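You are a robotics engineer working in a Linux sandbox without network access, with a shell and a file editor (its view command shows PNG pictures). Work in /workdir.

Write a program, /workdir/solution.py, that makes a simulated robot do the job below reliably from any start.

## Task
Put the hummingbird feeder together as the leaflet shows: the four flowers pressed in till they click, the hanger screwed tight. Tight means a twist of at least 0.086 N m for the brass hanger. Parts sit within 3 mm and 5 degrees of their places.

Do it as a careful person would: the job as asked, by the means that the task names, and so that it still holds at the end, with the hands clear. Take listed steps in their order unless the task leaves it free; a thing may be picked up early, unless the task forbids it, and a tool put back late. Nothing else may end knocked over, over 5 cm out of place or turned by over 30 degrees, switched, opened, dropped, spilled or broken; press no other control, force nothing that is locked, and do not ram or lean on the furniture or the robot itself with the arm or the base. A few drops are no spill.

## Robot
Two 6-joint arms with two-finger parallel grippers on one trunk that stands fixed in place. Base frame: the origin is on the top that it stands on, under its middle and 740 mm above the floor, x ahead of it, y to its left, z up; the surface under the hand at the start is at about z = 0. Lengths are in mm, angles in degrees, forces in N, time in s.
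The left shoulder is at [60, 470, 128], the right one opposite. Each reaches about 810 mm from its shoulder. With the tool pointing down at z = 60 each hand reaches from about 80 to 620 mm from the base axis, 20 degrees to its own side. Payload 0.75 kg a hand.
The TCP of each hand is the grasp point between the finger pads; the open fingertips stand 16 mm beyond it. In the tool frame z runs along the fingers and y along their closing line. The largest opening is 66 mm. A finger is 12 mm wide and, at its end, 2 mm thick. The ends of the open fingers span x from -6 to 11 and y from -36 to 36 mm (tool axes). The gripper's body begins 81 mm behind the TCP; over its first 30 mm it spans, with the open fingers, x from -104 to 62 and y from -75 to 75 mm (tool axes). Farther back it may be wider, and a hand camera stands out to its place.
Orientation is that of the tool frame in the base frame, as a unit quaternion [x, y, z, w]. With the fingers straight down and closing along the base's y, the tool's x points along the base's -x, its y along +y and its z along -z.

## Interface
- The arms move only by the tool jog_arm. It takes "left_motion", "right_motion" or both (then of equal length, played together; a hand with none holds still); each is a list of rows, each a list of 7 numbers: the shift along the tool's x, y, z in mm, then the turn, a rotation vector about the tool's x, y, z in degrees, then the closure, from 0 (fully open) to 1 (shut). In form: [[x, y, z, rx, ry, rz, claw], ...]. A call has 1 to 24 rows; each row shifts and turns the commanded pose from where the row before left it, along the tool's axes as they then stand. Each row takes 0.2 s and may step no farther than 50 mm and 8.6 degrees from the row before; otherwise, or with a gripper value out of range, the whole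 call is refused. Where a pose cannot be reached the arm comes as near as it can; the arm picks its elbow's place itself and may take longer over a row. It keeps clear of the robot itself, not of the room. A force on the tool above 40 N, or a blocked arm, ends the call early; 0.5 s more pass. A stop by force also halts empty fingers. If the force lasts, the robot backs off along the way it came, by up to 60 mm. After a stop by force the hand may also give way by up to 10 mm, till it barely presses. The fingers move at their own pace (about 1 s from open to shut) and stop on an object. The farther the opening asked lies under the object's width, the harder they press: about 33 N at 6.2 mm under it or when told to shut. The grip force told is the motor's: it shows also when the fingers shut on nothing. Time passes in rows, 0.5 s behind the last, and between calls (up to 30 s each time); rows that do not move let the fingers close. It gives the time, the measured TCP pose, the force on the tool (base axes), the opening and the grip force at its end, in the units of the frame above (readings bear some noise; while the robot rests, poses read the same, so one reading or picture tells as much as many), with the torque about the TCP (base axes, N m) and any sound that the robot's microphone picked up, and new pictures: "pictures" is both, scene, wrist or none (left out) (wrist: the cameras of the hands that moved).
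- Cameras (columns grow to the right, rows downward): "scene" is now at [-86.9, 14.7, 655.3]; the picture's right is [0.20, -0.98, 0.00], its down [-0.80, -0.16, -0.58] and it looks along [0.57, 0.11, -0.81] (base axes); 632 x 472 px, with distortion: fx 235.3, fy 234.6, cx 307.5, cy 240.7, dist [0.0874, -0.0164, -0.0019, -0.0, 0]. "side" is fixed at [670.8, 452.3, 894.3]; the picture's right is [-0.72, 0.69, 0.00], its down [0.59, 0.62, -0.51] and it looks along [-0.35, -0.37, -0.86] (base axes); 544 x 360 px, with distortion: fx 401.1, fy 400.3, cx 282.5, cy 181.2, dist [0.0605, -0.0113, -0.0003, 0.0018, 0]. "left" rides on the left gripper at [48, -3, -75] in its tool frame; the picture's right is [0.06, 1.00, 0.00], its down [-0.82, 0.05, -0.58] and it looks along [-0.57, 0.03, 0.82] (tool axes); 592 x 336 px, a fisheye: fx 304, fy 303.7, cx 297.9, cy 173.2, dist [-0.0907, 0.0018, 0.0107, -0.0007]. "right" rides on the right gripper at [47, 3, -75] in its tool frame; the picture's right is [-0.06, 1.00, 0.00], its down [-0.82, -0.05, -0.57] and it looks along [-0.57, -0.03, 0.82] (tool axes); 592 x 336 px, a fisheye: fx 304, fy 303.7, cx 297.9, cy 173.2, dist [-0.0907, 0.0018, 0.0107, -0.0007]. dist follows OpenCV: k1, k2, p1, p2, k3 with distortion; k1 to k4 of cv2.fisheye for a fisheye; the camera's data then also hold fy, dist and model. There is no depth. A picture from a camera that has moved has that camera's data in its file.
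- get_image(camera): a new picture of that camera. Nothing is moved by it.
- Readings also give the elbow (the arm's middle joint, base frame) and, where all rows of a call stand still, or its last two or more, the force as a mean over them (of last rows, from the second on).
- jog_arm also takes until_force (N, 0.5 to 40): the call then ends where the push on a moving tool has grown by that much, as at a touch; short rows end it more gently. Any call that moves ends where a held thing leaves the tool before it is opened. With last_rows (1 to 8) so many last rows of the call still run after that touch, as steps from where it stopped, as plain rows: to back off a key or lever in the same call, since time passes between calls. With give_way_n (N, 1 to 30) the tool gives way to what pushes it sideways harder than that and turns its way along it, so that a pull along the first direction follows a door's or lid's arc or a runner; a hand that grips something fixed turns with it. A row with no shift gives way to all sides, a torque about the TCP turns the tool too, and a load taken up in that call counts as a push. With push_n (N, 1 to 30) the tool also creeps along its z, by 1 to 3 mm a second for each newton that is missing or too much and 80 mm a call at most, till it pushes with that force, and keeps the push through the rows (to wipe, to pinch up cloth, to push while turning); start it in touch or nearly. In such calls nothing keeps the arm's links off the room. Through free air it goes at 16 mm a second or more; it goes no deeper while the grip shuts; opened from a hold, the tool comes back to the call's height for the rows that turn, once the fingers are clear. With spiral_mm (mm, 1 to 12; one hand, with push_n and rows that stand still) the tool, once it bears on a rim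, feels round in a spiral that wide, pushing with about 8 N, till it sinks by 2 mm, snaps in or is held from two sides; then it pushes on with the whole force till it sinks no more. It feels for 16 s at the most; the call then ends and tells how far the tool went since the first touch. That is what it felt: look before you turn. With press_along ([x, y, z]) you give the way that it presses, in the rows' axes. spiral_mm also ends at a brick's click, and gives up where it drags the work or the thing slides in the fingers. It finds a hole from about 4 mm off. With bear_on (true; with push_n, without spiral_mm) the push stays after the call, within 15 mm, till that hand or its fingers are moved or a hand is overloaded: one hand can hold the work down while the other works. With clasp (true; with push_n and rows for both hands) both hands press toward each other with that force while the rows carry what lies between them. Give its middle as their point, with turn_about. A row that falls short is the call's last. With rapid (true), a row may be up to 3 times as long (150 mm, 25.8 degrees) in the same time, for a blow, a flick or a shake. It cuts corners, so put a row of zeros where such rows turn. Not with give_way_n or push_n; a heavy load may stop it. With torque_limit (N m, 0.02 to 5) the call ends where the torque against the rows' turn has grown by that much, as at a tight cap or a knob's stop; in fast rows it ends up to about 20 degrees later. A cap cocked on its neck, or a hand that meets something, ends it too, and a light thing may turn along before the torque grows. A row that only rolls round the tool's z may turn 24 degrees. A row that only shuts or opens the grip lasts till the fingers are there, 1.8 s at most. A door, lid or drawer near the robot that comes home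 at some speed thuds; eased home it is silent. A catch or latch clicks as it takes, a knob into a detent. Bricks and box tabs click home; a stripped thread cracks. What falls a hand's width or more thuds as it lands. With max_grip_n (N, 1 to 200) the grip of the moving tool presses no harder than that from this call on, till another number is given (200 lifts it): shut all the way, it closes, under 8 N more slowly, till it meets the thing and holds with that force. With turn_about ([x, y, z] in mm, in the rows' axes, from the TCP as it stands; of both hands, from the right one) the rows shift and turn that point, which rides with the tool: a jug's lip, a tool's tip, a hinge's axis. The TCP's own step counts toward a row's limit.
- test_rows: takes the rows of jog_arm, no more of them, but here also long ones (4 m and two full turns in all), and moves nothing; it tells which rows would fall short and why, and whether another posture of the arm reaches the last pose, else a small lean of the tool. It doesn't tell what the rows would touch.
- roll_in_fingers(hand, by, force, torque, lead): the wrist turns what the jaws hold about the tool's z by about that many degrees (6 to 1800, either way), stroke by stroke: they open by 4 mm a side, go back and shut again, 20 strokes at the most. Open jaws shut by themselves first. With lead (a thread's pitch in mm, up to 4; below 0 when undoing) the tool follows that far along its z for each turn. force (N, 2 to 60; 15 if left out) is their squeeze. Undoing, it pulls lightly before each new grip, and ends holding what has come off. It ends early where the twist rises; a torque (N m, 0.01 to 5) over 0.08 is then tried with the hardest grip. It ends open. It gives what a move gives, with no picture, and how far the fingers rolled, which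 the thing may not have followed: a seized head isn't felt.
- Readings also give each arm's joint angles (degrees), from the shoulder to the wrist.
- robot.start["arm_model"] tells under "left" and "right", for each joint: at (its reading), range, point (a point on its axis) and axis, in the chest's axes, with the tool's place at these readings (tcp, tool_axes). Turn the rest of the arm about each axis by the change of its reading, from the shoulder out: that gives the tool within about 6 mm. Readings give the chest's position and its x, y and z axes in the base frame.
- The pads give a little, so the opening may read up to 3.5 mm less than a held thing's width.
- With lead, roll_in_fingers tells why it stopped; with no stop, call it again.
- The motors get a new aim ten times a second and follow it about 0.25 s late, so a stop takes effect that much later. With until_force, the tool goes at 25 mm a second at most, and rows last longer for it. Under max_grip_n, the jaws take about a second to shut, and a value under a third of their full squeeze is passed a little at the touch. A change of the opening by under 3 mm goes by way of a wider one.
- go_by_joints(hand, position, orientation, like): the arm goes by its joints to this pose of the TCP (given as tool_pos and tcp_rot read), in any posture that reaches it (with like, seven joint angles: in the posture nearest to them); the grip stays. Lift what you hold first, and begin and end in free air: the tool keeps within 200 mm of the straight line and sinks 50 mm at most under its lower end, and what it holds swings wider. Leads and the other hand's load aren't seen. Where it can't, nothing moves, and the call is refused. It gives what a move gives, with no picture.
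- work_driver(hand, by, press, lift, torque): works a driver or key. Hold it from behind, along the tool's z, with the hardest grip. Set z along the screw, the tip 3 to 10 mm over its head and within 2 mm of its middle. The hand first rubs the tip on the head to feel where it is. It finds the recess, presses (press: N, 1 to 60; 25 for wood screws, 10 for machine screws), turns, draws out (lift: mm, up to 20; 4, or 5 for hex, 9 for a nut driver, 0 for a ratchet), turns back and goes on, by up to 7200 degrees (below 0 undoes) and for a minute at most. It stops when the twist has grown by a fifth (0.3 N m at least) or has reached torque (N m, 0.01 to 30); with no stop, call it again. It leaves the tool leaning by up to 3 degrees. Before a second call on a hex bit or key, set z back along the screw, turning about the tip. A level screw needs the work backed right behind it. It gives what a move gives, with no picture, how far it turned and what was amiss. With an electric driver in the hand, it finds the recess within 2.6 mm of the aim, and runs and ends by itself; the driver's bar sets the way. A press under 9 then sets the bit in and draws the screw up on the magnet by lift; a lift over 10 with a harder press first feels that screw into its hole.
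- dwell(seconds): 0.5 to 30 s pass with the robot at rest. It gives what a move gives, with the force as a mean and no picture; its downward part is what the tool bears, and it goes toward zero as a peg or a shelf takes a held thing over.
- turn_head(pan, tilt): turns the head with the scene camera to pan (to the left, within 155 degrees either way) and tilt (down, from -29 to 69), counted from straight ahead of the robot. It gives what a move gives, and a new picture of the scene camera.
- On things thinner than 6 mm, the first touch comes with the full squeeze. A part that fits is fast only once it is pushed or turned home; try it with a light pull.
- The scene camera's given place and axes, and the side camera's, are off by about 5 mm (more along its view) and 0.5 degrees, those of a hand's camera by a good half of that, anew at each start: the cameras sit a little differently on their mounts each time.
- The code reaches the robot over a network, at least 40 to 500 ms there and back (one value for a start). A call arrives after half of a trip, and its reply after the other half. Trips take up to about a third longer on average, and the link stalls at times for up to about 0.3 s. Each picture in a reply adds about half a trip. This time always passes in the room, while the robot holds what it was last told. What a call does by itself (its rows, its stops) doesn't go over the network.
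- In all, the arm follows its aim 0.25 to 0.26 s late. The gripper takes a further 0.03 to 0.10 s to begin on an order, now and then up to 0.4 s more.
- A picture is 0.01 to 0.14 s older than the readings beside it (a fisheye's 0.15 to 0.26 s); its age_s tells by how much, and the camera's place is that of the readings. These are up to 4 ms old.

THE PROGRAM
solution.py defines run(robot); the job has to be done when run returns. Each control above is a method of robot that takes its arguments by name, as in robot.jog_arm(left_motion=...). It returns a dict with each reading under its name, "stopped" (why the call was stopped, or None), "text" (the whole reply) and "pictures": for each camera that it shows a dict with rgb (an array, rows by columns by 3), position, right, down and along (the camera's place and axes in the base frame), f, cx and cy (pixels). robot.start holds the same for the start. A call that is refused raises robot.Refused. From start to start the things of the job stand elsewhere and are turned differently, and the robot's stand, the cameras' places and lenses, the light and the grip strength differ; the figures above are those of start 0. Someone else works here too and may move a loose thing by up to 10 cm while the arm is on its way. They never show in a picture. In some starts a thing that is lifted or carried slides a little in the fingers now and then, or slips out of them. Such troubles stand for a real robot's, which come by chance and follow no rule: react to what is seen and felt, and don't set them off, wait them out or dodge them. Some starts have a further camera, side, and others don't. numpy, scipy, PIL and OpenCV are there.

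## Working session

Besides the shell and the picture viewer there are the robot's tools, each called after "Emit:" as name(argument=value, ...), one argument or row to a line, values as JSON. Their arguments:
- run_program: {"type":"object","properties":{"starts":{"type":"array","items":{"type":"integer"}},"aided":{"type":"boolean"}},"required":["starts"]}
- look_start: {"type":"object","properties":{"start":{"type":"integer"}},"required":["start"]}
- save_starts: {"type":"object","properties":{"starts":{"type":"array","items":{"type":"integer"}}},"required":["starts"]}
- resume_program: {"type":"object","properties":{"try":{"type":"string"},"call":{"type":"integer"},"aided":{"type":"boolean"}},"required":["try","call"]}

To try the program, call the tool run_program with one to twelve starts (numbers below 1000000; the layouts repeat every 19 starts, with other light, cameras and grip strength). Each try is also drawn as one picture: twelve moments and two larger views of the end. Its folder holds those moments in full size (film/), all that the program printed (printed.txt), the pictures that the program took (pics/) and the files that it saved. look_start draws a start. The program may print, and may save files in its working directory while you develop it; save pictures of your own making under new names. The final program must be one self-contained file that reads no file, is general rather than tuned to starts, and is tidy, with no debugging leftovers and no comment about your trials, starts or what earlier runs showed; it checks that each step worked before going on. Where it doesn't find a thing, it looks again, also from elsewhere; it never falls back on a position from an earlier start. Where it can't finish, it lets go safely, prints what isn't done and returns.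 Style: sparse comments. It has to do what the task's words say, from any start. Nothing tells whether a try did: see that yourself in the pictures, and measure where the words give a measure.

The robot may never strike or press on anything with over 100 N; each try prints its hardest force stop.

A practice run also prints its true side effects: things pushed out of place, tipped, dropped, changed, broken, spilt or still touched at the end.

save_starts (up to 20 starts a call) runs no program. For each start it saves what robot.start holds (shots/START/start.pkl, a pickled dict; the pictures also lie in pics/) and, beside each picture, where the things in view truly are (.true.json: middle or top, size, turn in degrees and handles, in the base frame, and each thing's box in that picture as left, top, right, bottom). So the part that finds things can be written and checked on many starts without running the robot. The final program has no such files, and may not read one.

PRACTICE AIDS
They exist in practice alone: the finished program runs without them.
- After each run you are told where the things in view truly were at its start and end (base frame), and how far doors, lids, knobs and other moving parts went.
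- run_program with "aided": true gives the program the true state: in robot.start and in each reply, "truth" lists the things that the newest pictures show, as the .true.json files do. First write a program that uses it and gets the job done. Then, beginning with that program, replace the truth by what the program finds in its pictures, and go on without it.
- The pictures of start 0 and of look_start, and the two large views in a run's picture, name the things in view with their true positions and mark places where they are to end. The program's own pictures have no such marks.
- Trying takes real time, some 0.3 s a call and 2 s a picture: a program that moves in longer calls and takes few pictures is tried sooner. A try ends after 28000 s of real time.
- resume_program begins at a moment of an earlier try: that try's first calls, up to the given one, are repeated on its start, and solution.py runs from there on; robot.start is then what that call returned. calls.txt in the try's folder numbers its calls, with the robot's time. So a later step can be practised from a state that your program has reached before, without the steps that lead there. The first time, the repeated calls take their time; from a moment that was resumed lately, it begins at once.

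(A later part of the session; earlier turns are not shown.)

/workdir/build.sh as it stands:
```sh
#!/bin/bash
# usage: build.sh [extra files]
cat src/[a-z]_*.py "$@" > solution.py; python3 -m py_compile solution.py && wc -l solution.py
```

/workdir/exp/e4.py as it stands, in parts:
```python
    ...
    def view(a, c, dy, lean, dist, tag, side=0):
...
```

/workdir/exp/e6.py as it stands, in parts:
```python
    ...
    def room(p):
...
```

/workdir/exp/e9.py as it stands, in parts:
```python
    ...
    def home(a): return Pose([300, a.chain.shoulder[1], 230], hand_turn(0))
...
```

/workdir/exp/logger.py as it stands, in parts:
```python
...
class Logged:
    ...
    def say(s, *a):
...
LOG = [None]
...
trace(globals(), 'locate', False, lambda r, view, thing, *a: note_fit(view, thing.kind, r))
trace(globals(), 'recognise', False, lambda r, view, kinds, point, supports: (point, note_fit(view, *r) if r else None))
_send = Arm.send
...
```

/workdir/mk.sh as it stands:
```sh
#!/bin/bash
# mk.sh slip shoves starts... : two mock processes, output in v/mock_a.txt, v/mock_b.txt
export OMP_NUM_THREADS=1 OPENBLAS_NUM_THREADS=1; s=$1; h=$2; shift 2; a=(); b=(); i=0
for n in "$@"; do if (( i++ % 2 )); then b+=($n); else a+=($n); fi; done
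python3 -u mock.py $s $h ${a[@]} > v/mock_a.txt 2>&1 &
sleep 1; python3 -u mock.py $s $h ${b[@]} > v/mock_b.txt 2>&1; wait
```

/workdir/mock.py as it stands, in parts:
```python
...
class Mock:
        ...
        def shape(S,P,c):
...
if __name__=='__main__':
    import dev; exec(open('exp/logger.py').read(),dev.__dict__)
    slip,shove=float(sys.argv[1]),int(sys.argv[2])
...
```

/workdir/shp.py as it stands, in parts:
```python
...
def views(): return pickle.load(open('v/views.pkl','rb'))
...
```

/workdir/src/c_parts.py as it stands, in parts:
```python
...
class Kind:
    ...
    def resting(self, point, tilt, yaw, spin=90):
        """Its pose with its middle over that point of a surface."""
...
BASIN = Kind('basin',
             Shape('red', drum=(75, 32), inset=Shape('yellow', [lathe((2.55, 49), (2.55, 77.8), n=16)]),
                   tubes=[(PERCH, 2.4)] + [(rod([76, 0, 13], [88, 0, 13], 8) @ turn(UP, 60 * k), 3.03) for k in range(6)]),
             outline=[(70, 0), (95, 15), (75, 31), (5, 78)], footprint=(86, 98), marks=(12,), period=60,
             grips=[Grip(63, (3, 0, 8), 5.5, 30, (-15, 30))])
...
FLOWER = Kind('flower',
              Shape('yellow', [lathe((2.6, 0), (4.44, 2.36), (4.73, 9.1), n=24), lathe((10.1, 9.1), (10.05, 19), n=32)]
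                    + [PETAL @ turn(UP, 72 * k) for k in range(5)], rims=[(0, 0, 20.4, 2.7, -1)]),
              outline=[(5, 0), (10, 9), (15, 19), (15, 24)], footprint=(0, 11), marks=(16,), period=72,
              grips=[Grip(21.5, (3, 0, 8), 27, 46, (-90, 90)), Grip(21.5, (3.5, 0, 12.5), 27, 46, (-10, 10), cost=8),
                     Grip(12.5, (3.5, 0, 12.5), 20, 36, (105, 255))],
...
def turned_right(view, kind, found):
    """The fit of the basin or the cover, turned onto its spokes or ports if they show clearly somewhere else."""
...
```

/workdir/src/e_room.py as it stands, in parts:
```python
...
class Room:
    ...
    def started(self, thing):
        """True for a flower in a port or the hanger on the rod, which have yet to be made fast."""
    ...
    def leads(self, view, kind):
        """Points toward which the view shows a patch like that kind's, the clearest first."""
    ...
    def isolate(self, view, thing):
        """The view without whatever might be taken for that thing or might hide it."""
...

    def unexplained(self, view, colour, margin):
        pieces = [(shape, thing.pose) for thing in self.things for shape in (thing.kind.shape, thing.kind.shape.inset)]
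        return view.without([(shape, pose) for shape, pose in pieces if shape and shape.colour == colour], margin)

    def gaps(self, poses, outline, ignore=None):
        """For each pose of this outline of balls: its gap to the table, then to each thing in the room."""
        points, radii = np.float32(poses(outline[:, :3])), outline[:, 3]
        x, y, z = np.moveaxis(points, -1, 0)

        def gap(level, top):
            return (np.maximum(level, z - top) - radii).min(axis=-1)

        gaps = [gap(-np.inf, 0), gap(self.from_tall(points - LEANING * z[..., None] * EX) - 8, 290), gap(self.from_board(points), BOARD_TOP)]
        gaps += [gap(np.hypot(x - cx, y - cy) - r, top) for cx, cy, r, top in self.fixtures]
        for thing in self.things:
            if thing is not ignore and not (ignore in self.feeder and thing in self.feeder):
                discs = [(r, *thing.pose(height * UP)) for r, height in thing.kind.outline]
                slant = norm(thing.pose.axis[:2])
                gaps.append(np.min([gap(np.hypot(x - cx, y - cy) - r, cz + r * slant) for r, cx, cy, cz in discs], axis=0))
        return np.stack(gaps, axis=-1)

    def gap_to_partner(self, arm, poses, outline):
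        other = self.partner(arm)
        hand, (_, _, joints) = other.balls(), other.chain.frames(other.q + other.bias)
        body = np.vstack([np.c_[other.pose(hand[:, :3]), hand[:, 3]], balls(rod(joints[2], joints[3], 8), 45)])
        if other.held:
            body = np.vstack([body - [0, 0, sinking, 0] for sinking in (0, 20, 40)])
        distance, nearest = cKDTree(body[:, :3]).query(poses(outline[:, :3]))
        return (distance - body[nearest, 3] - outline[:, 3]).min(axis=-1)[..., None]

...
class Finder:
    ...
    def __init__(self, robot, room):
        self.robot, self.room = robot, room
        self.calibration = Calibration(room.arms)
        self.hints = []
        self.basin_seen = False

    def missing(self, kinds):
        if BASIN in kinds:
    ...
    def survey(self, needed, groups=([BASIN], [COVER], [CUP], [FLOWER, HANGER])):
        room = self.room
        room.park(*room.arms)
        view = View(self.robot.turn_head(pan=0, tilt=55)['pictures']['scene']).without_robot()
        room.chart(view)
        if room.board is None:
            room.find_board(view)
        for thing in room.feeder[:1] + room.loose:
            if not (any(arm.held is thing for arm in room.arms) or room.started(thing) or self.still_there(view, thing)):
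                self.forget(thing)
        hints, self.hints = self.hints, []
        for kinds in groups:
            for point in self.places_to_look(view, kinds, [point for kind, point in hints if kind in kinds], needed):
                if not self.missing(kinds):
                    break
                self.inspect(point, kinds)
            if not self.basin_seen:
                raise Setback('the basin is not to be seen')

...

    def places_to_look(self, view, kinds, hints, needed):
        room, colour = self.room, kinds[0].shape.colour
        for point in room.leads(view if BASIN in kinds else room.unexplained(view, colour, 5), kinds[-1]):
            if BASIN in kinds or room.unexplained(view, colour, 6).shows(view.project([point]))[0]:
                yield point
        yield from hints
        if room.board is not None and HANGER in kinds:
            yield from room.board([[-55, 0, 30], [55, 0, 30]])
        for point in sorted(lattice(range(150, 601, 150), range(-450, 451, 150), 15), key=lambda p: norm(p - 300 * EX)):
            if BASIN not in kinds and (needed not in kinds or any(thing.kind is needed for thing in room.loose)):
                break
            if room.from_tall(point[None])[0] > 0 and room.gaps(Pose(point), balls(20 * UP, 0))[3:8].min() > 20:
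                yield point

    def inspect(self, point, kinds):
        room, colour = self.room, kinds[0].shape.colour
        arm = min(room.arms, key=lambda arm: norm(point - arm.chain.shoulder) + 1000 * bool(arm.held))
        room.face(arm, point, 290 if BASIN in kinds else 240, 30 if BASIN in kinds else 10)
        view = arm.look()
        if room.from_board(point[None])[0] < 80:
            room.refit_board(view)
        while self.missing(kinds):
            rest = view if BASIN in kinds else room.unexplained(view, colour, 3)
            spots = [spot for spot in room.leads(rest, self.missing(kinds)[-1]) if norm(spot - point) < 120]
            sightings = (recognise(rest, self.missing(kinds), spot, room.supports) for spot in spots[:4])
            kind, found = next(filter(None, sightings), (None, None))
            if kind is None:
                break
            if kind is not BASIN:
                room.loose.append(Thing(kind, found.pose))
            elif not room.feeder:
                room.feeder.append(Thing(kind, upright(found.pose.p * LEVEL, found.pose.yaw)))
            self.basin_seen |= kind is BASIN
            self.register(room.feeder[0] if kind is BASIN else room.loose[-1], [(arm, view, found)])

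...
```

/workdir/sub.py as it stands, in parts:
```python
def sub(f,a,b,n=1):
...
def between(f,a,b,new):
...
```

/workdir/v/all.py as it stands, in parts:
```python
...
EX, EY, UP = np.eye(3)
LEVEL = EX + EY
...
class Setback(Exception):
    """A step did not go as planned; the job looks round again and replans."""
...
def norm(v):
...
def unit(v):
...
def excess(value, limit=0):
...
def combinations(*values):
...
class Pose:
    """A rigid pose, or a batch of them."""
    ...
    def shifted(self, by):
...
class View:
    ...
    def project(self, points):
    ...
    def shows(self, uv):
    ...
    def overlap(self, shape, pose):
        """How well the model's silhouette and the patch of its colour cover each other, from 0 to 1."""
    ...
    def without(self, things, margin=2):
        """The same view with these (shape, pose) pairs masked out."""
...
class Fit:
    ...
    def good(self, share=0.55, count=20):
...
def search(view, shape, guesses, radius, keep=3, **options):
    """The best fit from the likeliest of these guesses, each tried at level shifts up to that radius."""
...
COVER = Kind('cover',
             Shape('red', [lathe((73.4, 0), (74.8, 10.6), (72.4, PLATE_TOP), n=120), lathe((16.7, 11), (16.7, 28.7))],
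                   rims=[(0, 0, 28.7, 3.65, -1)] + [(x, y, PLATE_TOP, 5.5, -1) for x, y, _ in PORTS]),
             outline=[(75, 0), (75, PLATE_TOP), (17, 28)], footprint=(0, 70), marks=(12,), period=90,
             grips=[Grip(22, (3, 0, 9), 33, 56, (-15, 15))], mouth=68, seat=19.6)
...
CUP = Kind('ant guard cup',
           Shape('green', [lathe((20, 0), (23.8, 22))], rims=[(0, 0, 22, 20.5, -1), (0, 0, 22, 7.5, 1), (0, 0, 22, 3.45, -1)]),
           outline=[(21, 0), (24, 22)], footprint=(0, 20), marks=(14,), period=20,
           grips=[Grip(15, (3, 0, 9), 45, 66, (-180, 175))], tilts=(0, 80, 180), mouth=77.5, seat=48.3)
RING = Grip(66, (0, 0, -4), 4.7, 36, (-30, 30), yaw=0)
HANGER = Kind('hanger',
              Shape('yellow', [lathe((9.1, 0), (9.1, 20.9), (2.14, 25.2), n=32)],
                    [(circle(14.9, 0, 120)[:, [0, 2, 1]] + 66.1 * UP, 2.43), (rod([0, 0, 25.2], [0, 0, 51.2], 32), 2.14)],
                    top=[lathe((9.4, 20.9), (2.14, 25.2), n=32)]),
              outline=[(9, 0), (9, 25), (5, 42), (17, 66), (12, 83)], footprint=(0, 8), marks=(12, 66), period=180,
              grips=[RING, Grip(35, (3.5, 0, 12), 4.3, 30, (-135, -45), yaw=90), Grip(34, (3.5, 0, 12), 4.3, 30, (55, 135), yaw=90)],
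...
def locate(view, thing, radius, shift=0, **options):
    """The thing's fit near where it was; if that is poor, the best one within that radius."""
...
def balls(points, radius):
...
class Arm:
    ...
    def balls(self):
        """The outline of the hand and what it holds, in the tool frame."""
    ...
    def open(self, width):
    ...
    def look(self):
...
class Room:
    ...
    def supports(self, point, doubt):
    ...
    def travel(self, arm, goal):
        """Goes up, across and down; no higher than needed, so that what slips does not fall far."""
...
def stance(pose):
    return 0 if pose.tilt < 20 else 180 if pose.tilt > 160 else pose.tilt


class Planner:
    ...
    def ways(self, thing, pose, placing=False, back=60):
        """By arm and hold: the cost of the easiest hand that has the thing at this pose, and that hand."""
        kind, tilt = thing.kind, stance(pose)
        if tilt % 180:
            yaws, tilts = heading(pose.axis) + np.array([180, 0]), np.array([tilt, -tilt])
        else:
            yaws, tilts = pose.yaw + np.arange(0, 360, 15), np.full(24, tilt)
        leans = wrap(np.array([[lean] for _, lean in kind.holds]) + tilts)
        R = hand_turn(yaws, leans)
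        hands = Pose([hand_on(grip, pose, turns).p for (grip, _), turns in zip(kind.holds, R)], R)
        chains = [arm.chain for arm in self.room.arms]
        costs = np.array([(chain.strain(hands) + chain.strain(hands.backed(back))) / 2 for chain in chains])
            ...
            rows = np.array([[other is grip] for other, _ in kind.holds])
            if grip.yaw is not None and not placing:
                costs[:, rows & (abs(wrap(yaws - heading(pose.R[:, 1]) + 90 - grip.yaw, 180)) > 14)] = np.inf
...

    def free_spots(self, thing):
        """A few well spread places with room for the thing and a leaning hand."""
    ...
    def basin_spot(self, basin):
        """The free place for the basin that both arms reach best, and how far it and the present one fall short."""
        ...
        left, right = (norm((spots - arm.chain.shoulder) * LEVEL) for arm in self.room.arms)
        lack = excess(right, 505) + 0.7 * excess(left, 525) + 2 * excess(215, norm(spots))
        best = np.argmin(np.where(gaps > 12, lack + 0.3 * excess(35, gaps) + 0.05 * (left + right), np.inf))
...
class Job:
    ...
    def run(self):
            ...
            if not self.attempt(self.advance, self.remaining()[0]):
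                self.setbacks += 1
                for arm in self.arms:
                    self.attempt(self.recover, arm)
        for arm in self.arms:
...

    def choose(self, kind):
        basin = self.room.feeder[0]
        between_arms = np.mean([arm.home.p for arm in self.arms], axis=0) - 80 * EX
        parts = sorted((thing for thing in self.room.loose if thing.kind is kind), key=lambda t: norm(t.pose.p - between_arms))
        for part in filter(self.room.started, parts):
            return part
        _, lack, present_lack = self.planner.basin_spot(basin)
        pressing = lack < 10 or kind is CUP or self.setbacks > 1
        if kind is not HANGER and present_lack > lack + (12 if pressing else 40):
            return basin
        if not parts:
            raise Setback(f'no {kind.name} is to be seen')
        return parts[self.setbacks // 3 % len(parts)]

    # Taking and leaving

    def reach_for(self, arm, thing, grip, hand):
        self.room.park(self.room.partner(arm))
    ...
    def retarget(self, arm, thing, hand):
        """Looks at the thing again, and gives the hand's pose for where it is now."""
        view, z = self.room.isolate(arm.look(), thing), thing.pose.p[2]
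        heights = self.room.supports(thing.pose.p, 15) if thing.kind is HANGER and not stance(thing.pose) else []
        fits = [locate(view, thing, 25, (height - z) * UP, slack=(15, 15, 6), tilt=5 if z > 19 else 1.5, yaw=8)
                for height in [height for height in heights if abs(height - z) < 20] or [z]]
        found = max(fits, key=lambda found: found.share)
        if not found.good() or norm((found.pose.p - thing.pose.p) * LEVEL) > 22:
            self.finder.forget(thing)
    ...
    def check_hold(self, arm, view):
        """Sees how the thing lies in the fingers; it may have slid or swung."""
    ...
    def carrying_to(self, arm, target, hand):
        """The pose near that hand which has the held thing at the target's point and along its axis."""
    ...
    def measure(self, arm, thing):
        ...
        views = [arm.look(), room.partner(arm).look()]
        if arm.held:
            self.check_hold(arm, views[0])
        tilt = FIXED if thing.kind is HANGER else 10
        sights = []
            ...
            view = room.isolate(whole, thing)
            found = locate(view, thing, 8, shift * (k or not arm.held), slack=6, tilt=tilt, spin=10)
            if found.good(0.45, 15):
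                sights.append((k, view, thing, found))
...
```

```bash
cd /workdir && cat sub.py && python3 - <<'EOF'
from sub import *
between('c','def recognise(view, kinds, point, supports):','    return best\n','''def guesses_toward(view, kind, point, tilt, support, any_spin):
    """Poses of that tilt in which the part, at about that height, would show its colour toward the point."""
    eye, spins = view.pose.p, np.arange(0, kind.period, 22.5)
    if tilt % 180:
        turns = zip(*combinations(np.arange(0, 360, 22.5), spins[::2] if kind is FLOWER or any_spin else 90))
    else:
        turns = ((0, spin) for spin in spins)
    return [pose.shifted(eye + (point - eye) * (mark[2] - eye[2]) / (point[2] - eye[2]) - mark)
            for pose in (kind.resting(support * UP, tilt, yaw, spin) for yaw, spin in turns)
            for mark in pose(np.outer(kind.marks, UP))]


def recognise(view, kinds, point, room, fallen):
    """The (kind, fit) that best explains the colour seen toward that point, if any does.

    What has fallen may lean on other things in any way."""
    best, best_score = None, 0.25
    for kind in kinds:
        big = kind.radius > 50
        trials = [(tilt, support, False) for tilt in kind.tilts for support in room.supports(point, 45)]
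        if fallen and kind is not BASIN and room.props(Pose(point), balls(-10 * UP, 2 * kind.radius + 25)):
            trials += [(tilt, 15, True) for tilt in range(0, 50 if big else 181, 20)]
        for tilt, support, leaning in trials:
            found = search(view, kind.shape, guesses_toward(view, kind, point, tilt, support, leaning), 30 if big else 12,
                           keep=10 if tilt % 180 else 3, tilt=12 if leaning else 8 if big else 2, yaw=12,
                           slack=(15, 15, 15 if big or leaning else 2))
            score = found.share * (1 if big else view.overlap(kind.shape, found.pose)) - 0.1 * leaning
            if leaning:
                rests = room.props(found.pose, balls(kind.shape.points, 8)) and found.pose(kind.shape.points)[:, 2].min() > -8
            else:
                rests = support in room.supports(found.pose(kind.shape.middle), 3)
            if found.good(0.6, 30) and score > best_score and rests:
                best, best_score = (kind, turned_right(view, kind, found)), score
''')
EOF
sed -n 115,165p src/c_parts.py
```

```text
def sub(f,a,b,n=1):
    f=f if '/' in f or '.' in f else [g for g in __import__('glob').glob('/workdir/src/%s_*.py'%f)][0]
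    s=open(f).read(); assert s.count(a)>=1,(f,a); assert n==0 or s.count(a)==n,(f,a,s.count(a)); open(f,'w').write(s.replace(a,b))
def between(f,a,b,new):
    f=[g for g in __import__('glob').glob('/workdir/src/%s_*.py'%f)][0]
    s=open(f).read(); assert s.count(a)==1,(f,a,s.count(a)); i=s.index(a); j=s.index(b,i+1) if b else len(s); open(f,'w').write(s[:i]+new+s[j:])
    guess = thing.pose.shifted(shift)
    found = fit(view, thing.shape, guess, **options)
    if found.good(0.8):
        return found
    spins = range(0, 180, 15) if thing.kind is HANGER and guess.tilt < 20 else [0]
    guesses = [guess * upright([0, 0, 0], spin) for spin in spins]
    return max(found, search(view, thing.shape, guesses, radius, **options), key=Fit.merit)


def guesses_toward(view, kind, point, tilt, support, any_spin):
    """Poses of that tilt in which the part, at about that height, would show its colour toward the point."""
    eye, spins = view.pose.p, np.arange(0, kind.period, 22.5)
    if tilt % 180:
        turns = zip(*combinations(np.arange(0, 360, 22.5), spins[::2] if kind is FLOWER or any_spin else 90))
    else:
        turns = ((0, spin) for spin in spins)
    return [pose.shifted(eye + (point - eye) * (mark[2] - eye[2]) / (point[2] - eye[2]) - mark)
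            for pose in (kind.resting(support * UP, tilt, yaw, spin) for yaw, spin in turns)
            for mark in pose(np.outer(kind.marks, UP))]


def recognise(view, kinds, point, room, fallen):
    """The (kind, fit) that best explains the colour seen toward that point, if any does.

    What has fallen may lean on other things in any way."""
    best, best_score = None, 0.25
    for kind in kinds:
        big = kind.radius > 50
        trials = [(tilt, support, False) for tilt in kind.tilts for support in room.supports(point, 45)]
        if fallen and kind is not BASIN and room.props(Pose(point), balls(-10 * UP, 2 * kind.radius + 25)):
            trials += [(tilt, 15, True) for tilt in range(0, 50 if big else 181, 20)]
        for tilt, support, leaning in trials:
            found = search(view, kind.shape, guesses_toward(view, kind, point, tilt, support, leaning), 30 if big else 12,
                           keep=10 if tilt % 180 else 3, tilt=12 if leaning else 8 if big else 2, yaw=12,
                           slack=(15, 15, 15 if big or leaning else 2))
            score = found.share * (1 if big else view.overlap(kind.shape, found.pose)) - 0.1 * leaning
            if leaning:
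                rests = room.props(found.pose, balls(kind.shape.points, 8)) and found.pose(kind.shape.points)[:, 2].min() > -8
            else:
                rests = support in room.supports(found.pose(kind.shape.middle), 3)
            if found.good(0.6, 30) and score > best_score and rests:
                best, best_score = (kind, turned_right(view, kind, found)), score
    return best
```

```bash
cd /workdir && python3 - <<'EOF'
from sub import *
sub('c','room.props(Pose(point), balls(-10 * UP, 2 * kind.radius + 25))','room.touches(Pose(point), balls(-10 * UP, kind.radius + 40))')
sub('c','room.props(found.pose, balls(kind.shape.points, 8))','room.touches(found.pose, balls(kind.shape.points, 12))')
sub('e','''    def gap_to_partner(''','''    def touches(self, pose, outline, ignore=None):
        return self.gaps(pose, outline, ignore)[2:].min() < 0

    def on_feeder(self, thing):
        return norm((thing.pose(thing.shape.points) - self.feeder[0].pose.p) * LEVEL).min() < BASIN.radius

    def gap_to_partner(''')
sub('e','''        self.basin_seen = False

''','''        self.basin_seen = self.fallen = False

''')
sub('e','''            if not self.basin_seen:
                raise Setback''','''            if not room.feeder:
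                raise Setback''')
between('e','    def places_to_look(','        yield from hints','''    def places_to_look(self, view, kinds, hints, needed):
        room = self.room
        for point in room.leads(room.unexplained(view, kinds, 5), kinds[-1]):
            if room.unexplained(view, kinds, 6).shows(view.project([point]))[0]:
                yield point
''')
between('e','    def unexplained(','    def gaps(','''    def unexplained(self, view, kinds, margin):
        """The view without the known things of those kinds' colour; the basin and the cover may lie on each other."""
        colour = kinds[0].shape.colour
        pieces = [(shape, thing.pose) for thing in self.things for shape in (thing.kind.shape, thing.kind.shape.inset)]
        return view.without([(shape, pose) for shape, pose in pieces if shape and shape.colour == colour != 'red'], margin)

''')
sub('e',"""        room, colour = self.room, kinds[0].shape.colour
        arm = min(""","""        room = self.room
        arm = min(""")
sub('e',"rest = view if BASIN in kinds else room.unexplained(view, colour, 3)","rest = room.unexplained(view, kinds, 3)")
sub('e',"spot, room.supports) for","spot, room, self.fallen) for")
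sub('f','return 0 if pose.tilt < 20 else 180 if pose.tilt > 160 else pose.tilt','return 0 if pose.tilt < 10 else 180 if pose.tilt > 170 else pose.tilt')
sub('f','if grip.yaw is not None and not placing:','if grip.yaw is not None and not placing and (grip is RING or not tilt):')
sub('f',"lack = excess(right, 505) + 0.7 * excess(left, 525) + 2 * excess(215, norm(spots))","lack = excess(right, 505) + 0.7 * excess(left, 525) + 2 * excess(215, norm(spots)) + 100 * (gaps < -5)")
between('g','    def choose(','    # Taking and leaving','''    def choose(self, kind):
        room, basin = self.room, self.room.feeder[0]
        between_arms = np.mean([arm.home.p for arm in self.arms], axis=0) - 80 * EX
        parts = sorted((thing for thing in room.loose if thing.kind is kind), key=lambda t: norm(t.pose.p - between_arms))
        for part in parts:
            if room.started(part) or room.on_feeder(part) and self.planner.can_take(part):
                return part
        _, lack, present_lack = self.planner.basin_spot(basin)
        pressing = lack < 10 or kind is CUP or self.setbacks > 1
        if kind is not HANGER and present_lack > lack + (12 if pressing else 40) and self.planner.can_take(basin):
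            return basin
        parts = list(filter(self.planner.can_take, parts)) or parts
        if not parts:
            raise Setback(f'no {kind.name} is to be seen')
        return parts[self.setbacks // 3 % len(parts)]

''')
sub('f','    def free_spots(','''    def can_take(self, thing):
        return np.isfinite(self.ways(thing, thing.pose)[0].min())

    def free_spots(''')
sub('g','''                self.setbacks += 1
''','''                self.setbacks += 1
                self.finder.fallen = True
''')
sub('g','''        view, z = self.room.isolate(arm.look(), thing), thing.pose.p[2]
        heights = self.room.supports(thing.pose.p, 15) if thing.kind is HANGER and not stance(thing.pose) else []
        fits = [locate(view, thing, 25, (height - z) * UP, slack=(15, 15, 6), tilt=5 if z > 19 else 1.5, yaw=8)
''','''        view, z = self.room.isolate(arm.look(), thing), thing.pose.p[2]
        heights = self.room.supports(thing.pose.p, 15) if thing.kind is HANGER and not stance(thing.pose) else []
        propped = z > 19 or min(abs(thing.pose.tilt - tilt) for tilt in thing.kind.tilts) > 6
        fits = [locate(view, thing, 25, (height - z) * UP, slack=(15, 15, 6), tilt=5 if propped else 1.5, yaw=8)
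''')
sub('g','if not found.good() or norm(','if not (found.good() or found.good(0.4, 100)) or norm(')
sub('g','''        if arm.held:
            self.check_hold(arm, views[0])
''','''        own = arm.held and self.check_hold(arm, views[0])
''')
sub('g','''            found = locate(view, thing, 8, shift * (k or not arm.held), slack=6, tilt=tilt, spin=10)
            if found.good(0.45, 15):''','''            found = own if own and not k else locate(view, thing, 8, shift, slack=6, tilt=tilt, spin=10)
            if found.good(0.4, 15):''')
EOF
grep -n "touches" src/*.py; sed -n '/^    def survey/,/^    def register/p' src/e_room.py
```

```text
src/c_parts.py:144:        if fallen and kind is not BASIN and room.touches(Pose(point), balls(-10 * UP, kind.radius + 40)):
src/c_parts.py:152:                rests = room.touches(found.pose, balls(kind.shape.points, 12)) and found.pose(kind.shape.points)[:, 2].min() > -8
src/e_room.py:158:    def touches(self, pose, outline, ignore=None):
    def survey(self, needed, groups=([BASIN], [COVER], [CUP], [FLOWER, HANGER])):
        room = self.room
        room.park(*room.arms)
        view = View(self.robot.turn_head(pan=0, tilt=55)['pictures']['scene']).without_robot()
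        room.chart(view)
        if room.board is None:
            room.find_board(view)
        for thing in room.feeder[:1] + room.loose:
            if not (any(arm.held is thing for arm in room.arms) or room.started(thing) or self.still_there(view, thing)):
                self.forget(thing)
        hints, self.hints = self.hints, []
        for kinds in groups:
            for point in self.places_to_look(view, kinds, [point for kind, point in hints if kind in kinds], needed):
                if not self.missing(kinds):
                    break
                self.inspect(point, kinds)
            if not room.feeder:
                raise Setback('the basin is not to be seen')

    def still_there(self, view, thing):
        marks = view.project(thing.pose(np.outer(thing.kind.marks, UP)))
        return any(norm(view.project(point) - marks).min() < 8 for point in self.room.leads(view, thing.kind))

    def places_to_look(self, view, kinds, hints, needed):
        room = self.room
        for point in room.leads(room.unexplained(view, kinds, 5), kinds[-1]):
            if room.unexplained(view, kinds, 6).shows(view.project([point]))[0]:
                yield point
        yield from hints
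        if room.board is not None and HANGER in kinds:
            yield from room.board([[-55, 0, 30], [55, 0, 30]])
        for point in sorted(lattice(range(150, 601, 150), range(-450, 451, 150), 15), key=lambda p: norm(p - 300 * EX)):
            if BASIN not in kinds and (needed not in kinds or any(thing.kind is needed for thing in room.loose)):
                break
            if room.from_tall(point[None])[0] > 0 and room.gaps(Pose(point), balls(20 * UP, 0))[3:8].min() > 20:
                yield point

    def inspect(self, point, kinds):
        room = self.room
        arm = min(room.arms, key=lambda arm: norm(point - arm.chain.shoulder) + 1000 * bool(arm.held))
        room.face(arm, point, 290 if BASIN in kinds else 240, 30 if BASIN in kinds else 10)
        view = arm.look()
        if room.from_board(point[None])[0] < 80:
            room.refit_board(view)
        while self.missing(kinds):
            rest = room.unexplained(view, kinds, 3)
            spots = [spot for spot in room.leads(rest, self.missing(kinds)[-1]) if norm(spot - point) < 120]
            sightings = (recognise(rest, self.missing(kinds), spot, room, self.fallen) for spot in spots[:4])
            kind, found = next(filter(None, sightings), (None, None))
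            if kind is None:
                break
            if kind is not BASIN:
                room.loose.append(Thing(kind, found.pose))
            elif not room.feeder:
                room.feeder.append(Thing(kind, upright(found.pose.p * LEVEL, found.pose.yaw)))
            self.basin_seen |= kind is BASIN
            self.register(room.feeder[0] if kind is BASIN else room.loose[-1], [(arm, view, found)])

    def register(self, thing, sights):
```

```bash
cd /workdir && python3 - <<'EOF'
from sub import *
sub('e','''    def touches(self, pose, outline, ignore=None):
        return self.gaps(pose, outline, ignore)[2:].min() < 0''','''    def touches(self, pose, outline):
        return self.gaps(pose, outline)[2:].min() < 0''')
sub('c',"score = found.share * (1 if big else view.overlap(kind.shape, found.pose)) - 0.1 * leaning","score = found.share * (1 if kind is BASIN else view.overlap(kind.shape, found.pose)) - 0.1 * leaning")
sub('exp/logger.py',"lambda r, view, kinds, point, supports:","lambda r, view, kinds, point, *a:")
EOF
cat > exp/drops.py <<'EOF'


# dev: let parts fall near the feeder on purpose, to practise the recovery
CLOCK_LIMIT = 1350
_mount = Job.mount
def mount(s, arm, seat, hand):
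    if not hasattr(s, 'rng'):
        s.rng = np.random.default_rng(int(np.sum(s.robot.start['pictures']['left']['rgb'], dtype=np.int64)))
        s.todo = {COVER: int(s.rng.random() < 0.55), FLOWER: 2, CUP: 1, HANGER: 1}
    kind = arm.held.kind
    if s.todo[kind] and (kind is not FLOWER or s.rng.random() < 0.6):
        s.todo[kind] -= 1
        d = s.rng.uniform(0, 150 if kind is COVER else 60 if kind is FLOWER else 100)
        away = unit((arm.pose.p - seat.p) * LEVEL)
        s.room.travel(arm, s.carrying_to(arm, seat.shifted((kind.mouth - kind.seat + 18 + 10 * (d > 20)) * UP + d * away), hand))
        LOG[0].say('DROP', kind, d)
        print('DROP', kind.name, round(d))
        arm.open(min(66, arm.width + 14))
        arm.open(0)
        raise Setback('dropped')
    _mount(s, arm, seat, hand)
Job.mount = mount
EOF
./build.sh exp/logger.py exp/drops.py; sed -n 60,200p mock.py | grep -n "slip\|SLIP" | cut -c1-260; timeout 550 ./mk.sh 0.02 1 13 1 6 9; grep -v "grasp\|SLIDE\|Fitted" v/mock_a.txt v/mock_b.txt -h
```

```text
1898 solution.py
69:            if a.held and a.held not in s.on[1:] and a.force==0 and r[:6].any() and s.rng.random()<s.slip:
70:                if s.rng.random()<.4: print('   SLIP OUT',a.held.kind.name); s.drop(a,True); a.width=0; return s.reply(stopped='the held thing left the tool')
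81:    slip,shove=float(sys.argv[1]),int(sys.argv[2])
83:        t0=time.time(); print('== start',n); m=Mock(n,slip,shove); os.makedirs('v/m%d'%n,exist_ok=True); J=dev.run(m,open('v/m%d/notes.txt'%n,'w')); dev.LOG[0].save('v/m%d/log.pkl'%n)
== start 13
   put basin tilt 0 low 2.5 [220.86  10.68   0.  ]
   SLIP OUT cover
Setback: the left arm stopped: the held thing left the tool
   TOUCH 50 left basin -2.2 [221.42   8.99  74.54] None
   SHOVE hanger
The feeder is put together.
== end 13 on 8 turned 1654 clock 780 calls 352 pics 173 real 53 bias err 0.68
== start 6
   put basin tilt 0 low 0.1 [224.47   8.94   0.  ]
   SLIP OUT flower
Setback: the right arm stopped: the held thing left the tool
   SLIP OUT ant guard cup
Setback: the left arm stopped: the held thing left the tool
   SHOVE basin
The feeder is put together.
== end 6 on 8 turned 1632 clock 701 calls 307 pics 138 real 45 bias err 0.4
== start 1
   put basin tilt 0 low 0.1 [212.27  18.84   0.  ]
   SLIP OUT cover
   put cover tilt 3 low 120.3 [346.36 256.83   0.  ]
Setback: the left arm stopped: the held thing left the tool
   TOUCH 106 right cover -2.3 [207.21  65.88  48.41] None
   SHOVE hanger
Setback: the hanger is not where it was
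The feeder is put together.
== end 1 on 8 turned 1631 clock 684 calls 306 pics 141 real 43 bias err 0.43
== start 9
   put basin tilt 0 low -0.3 [352.3  -22.63   0.  ]
   SLIP OUT cover
Setback: the left arm stopped: the held thing left the tool
   SHOVE basin
   put basin tilt 0 low 0.2 [ 190.84 -102.99    0.  ]
The feeder is put together.
== end 9 on 8 turned 1631 clock 697 calls 310 pics 138 real 45 bias err 0.26
```

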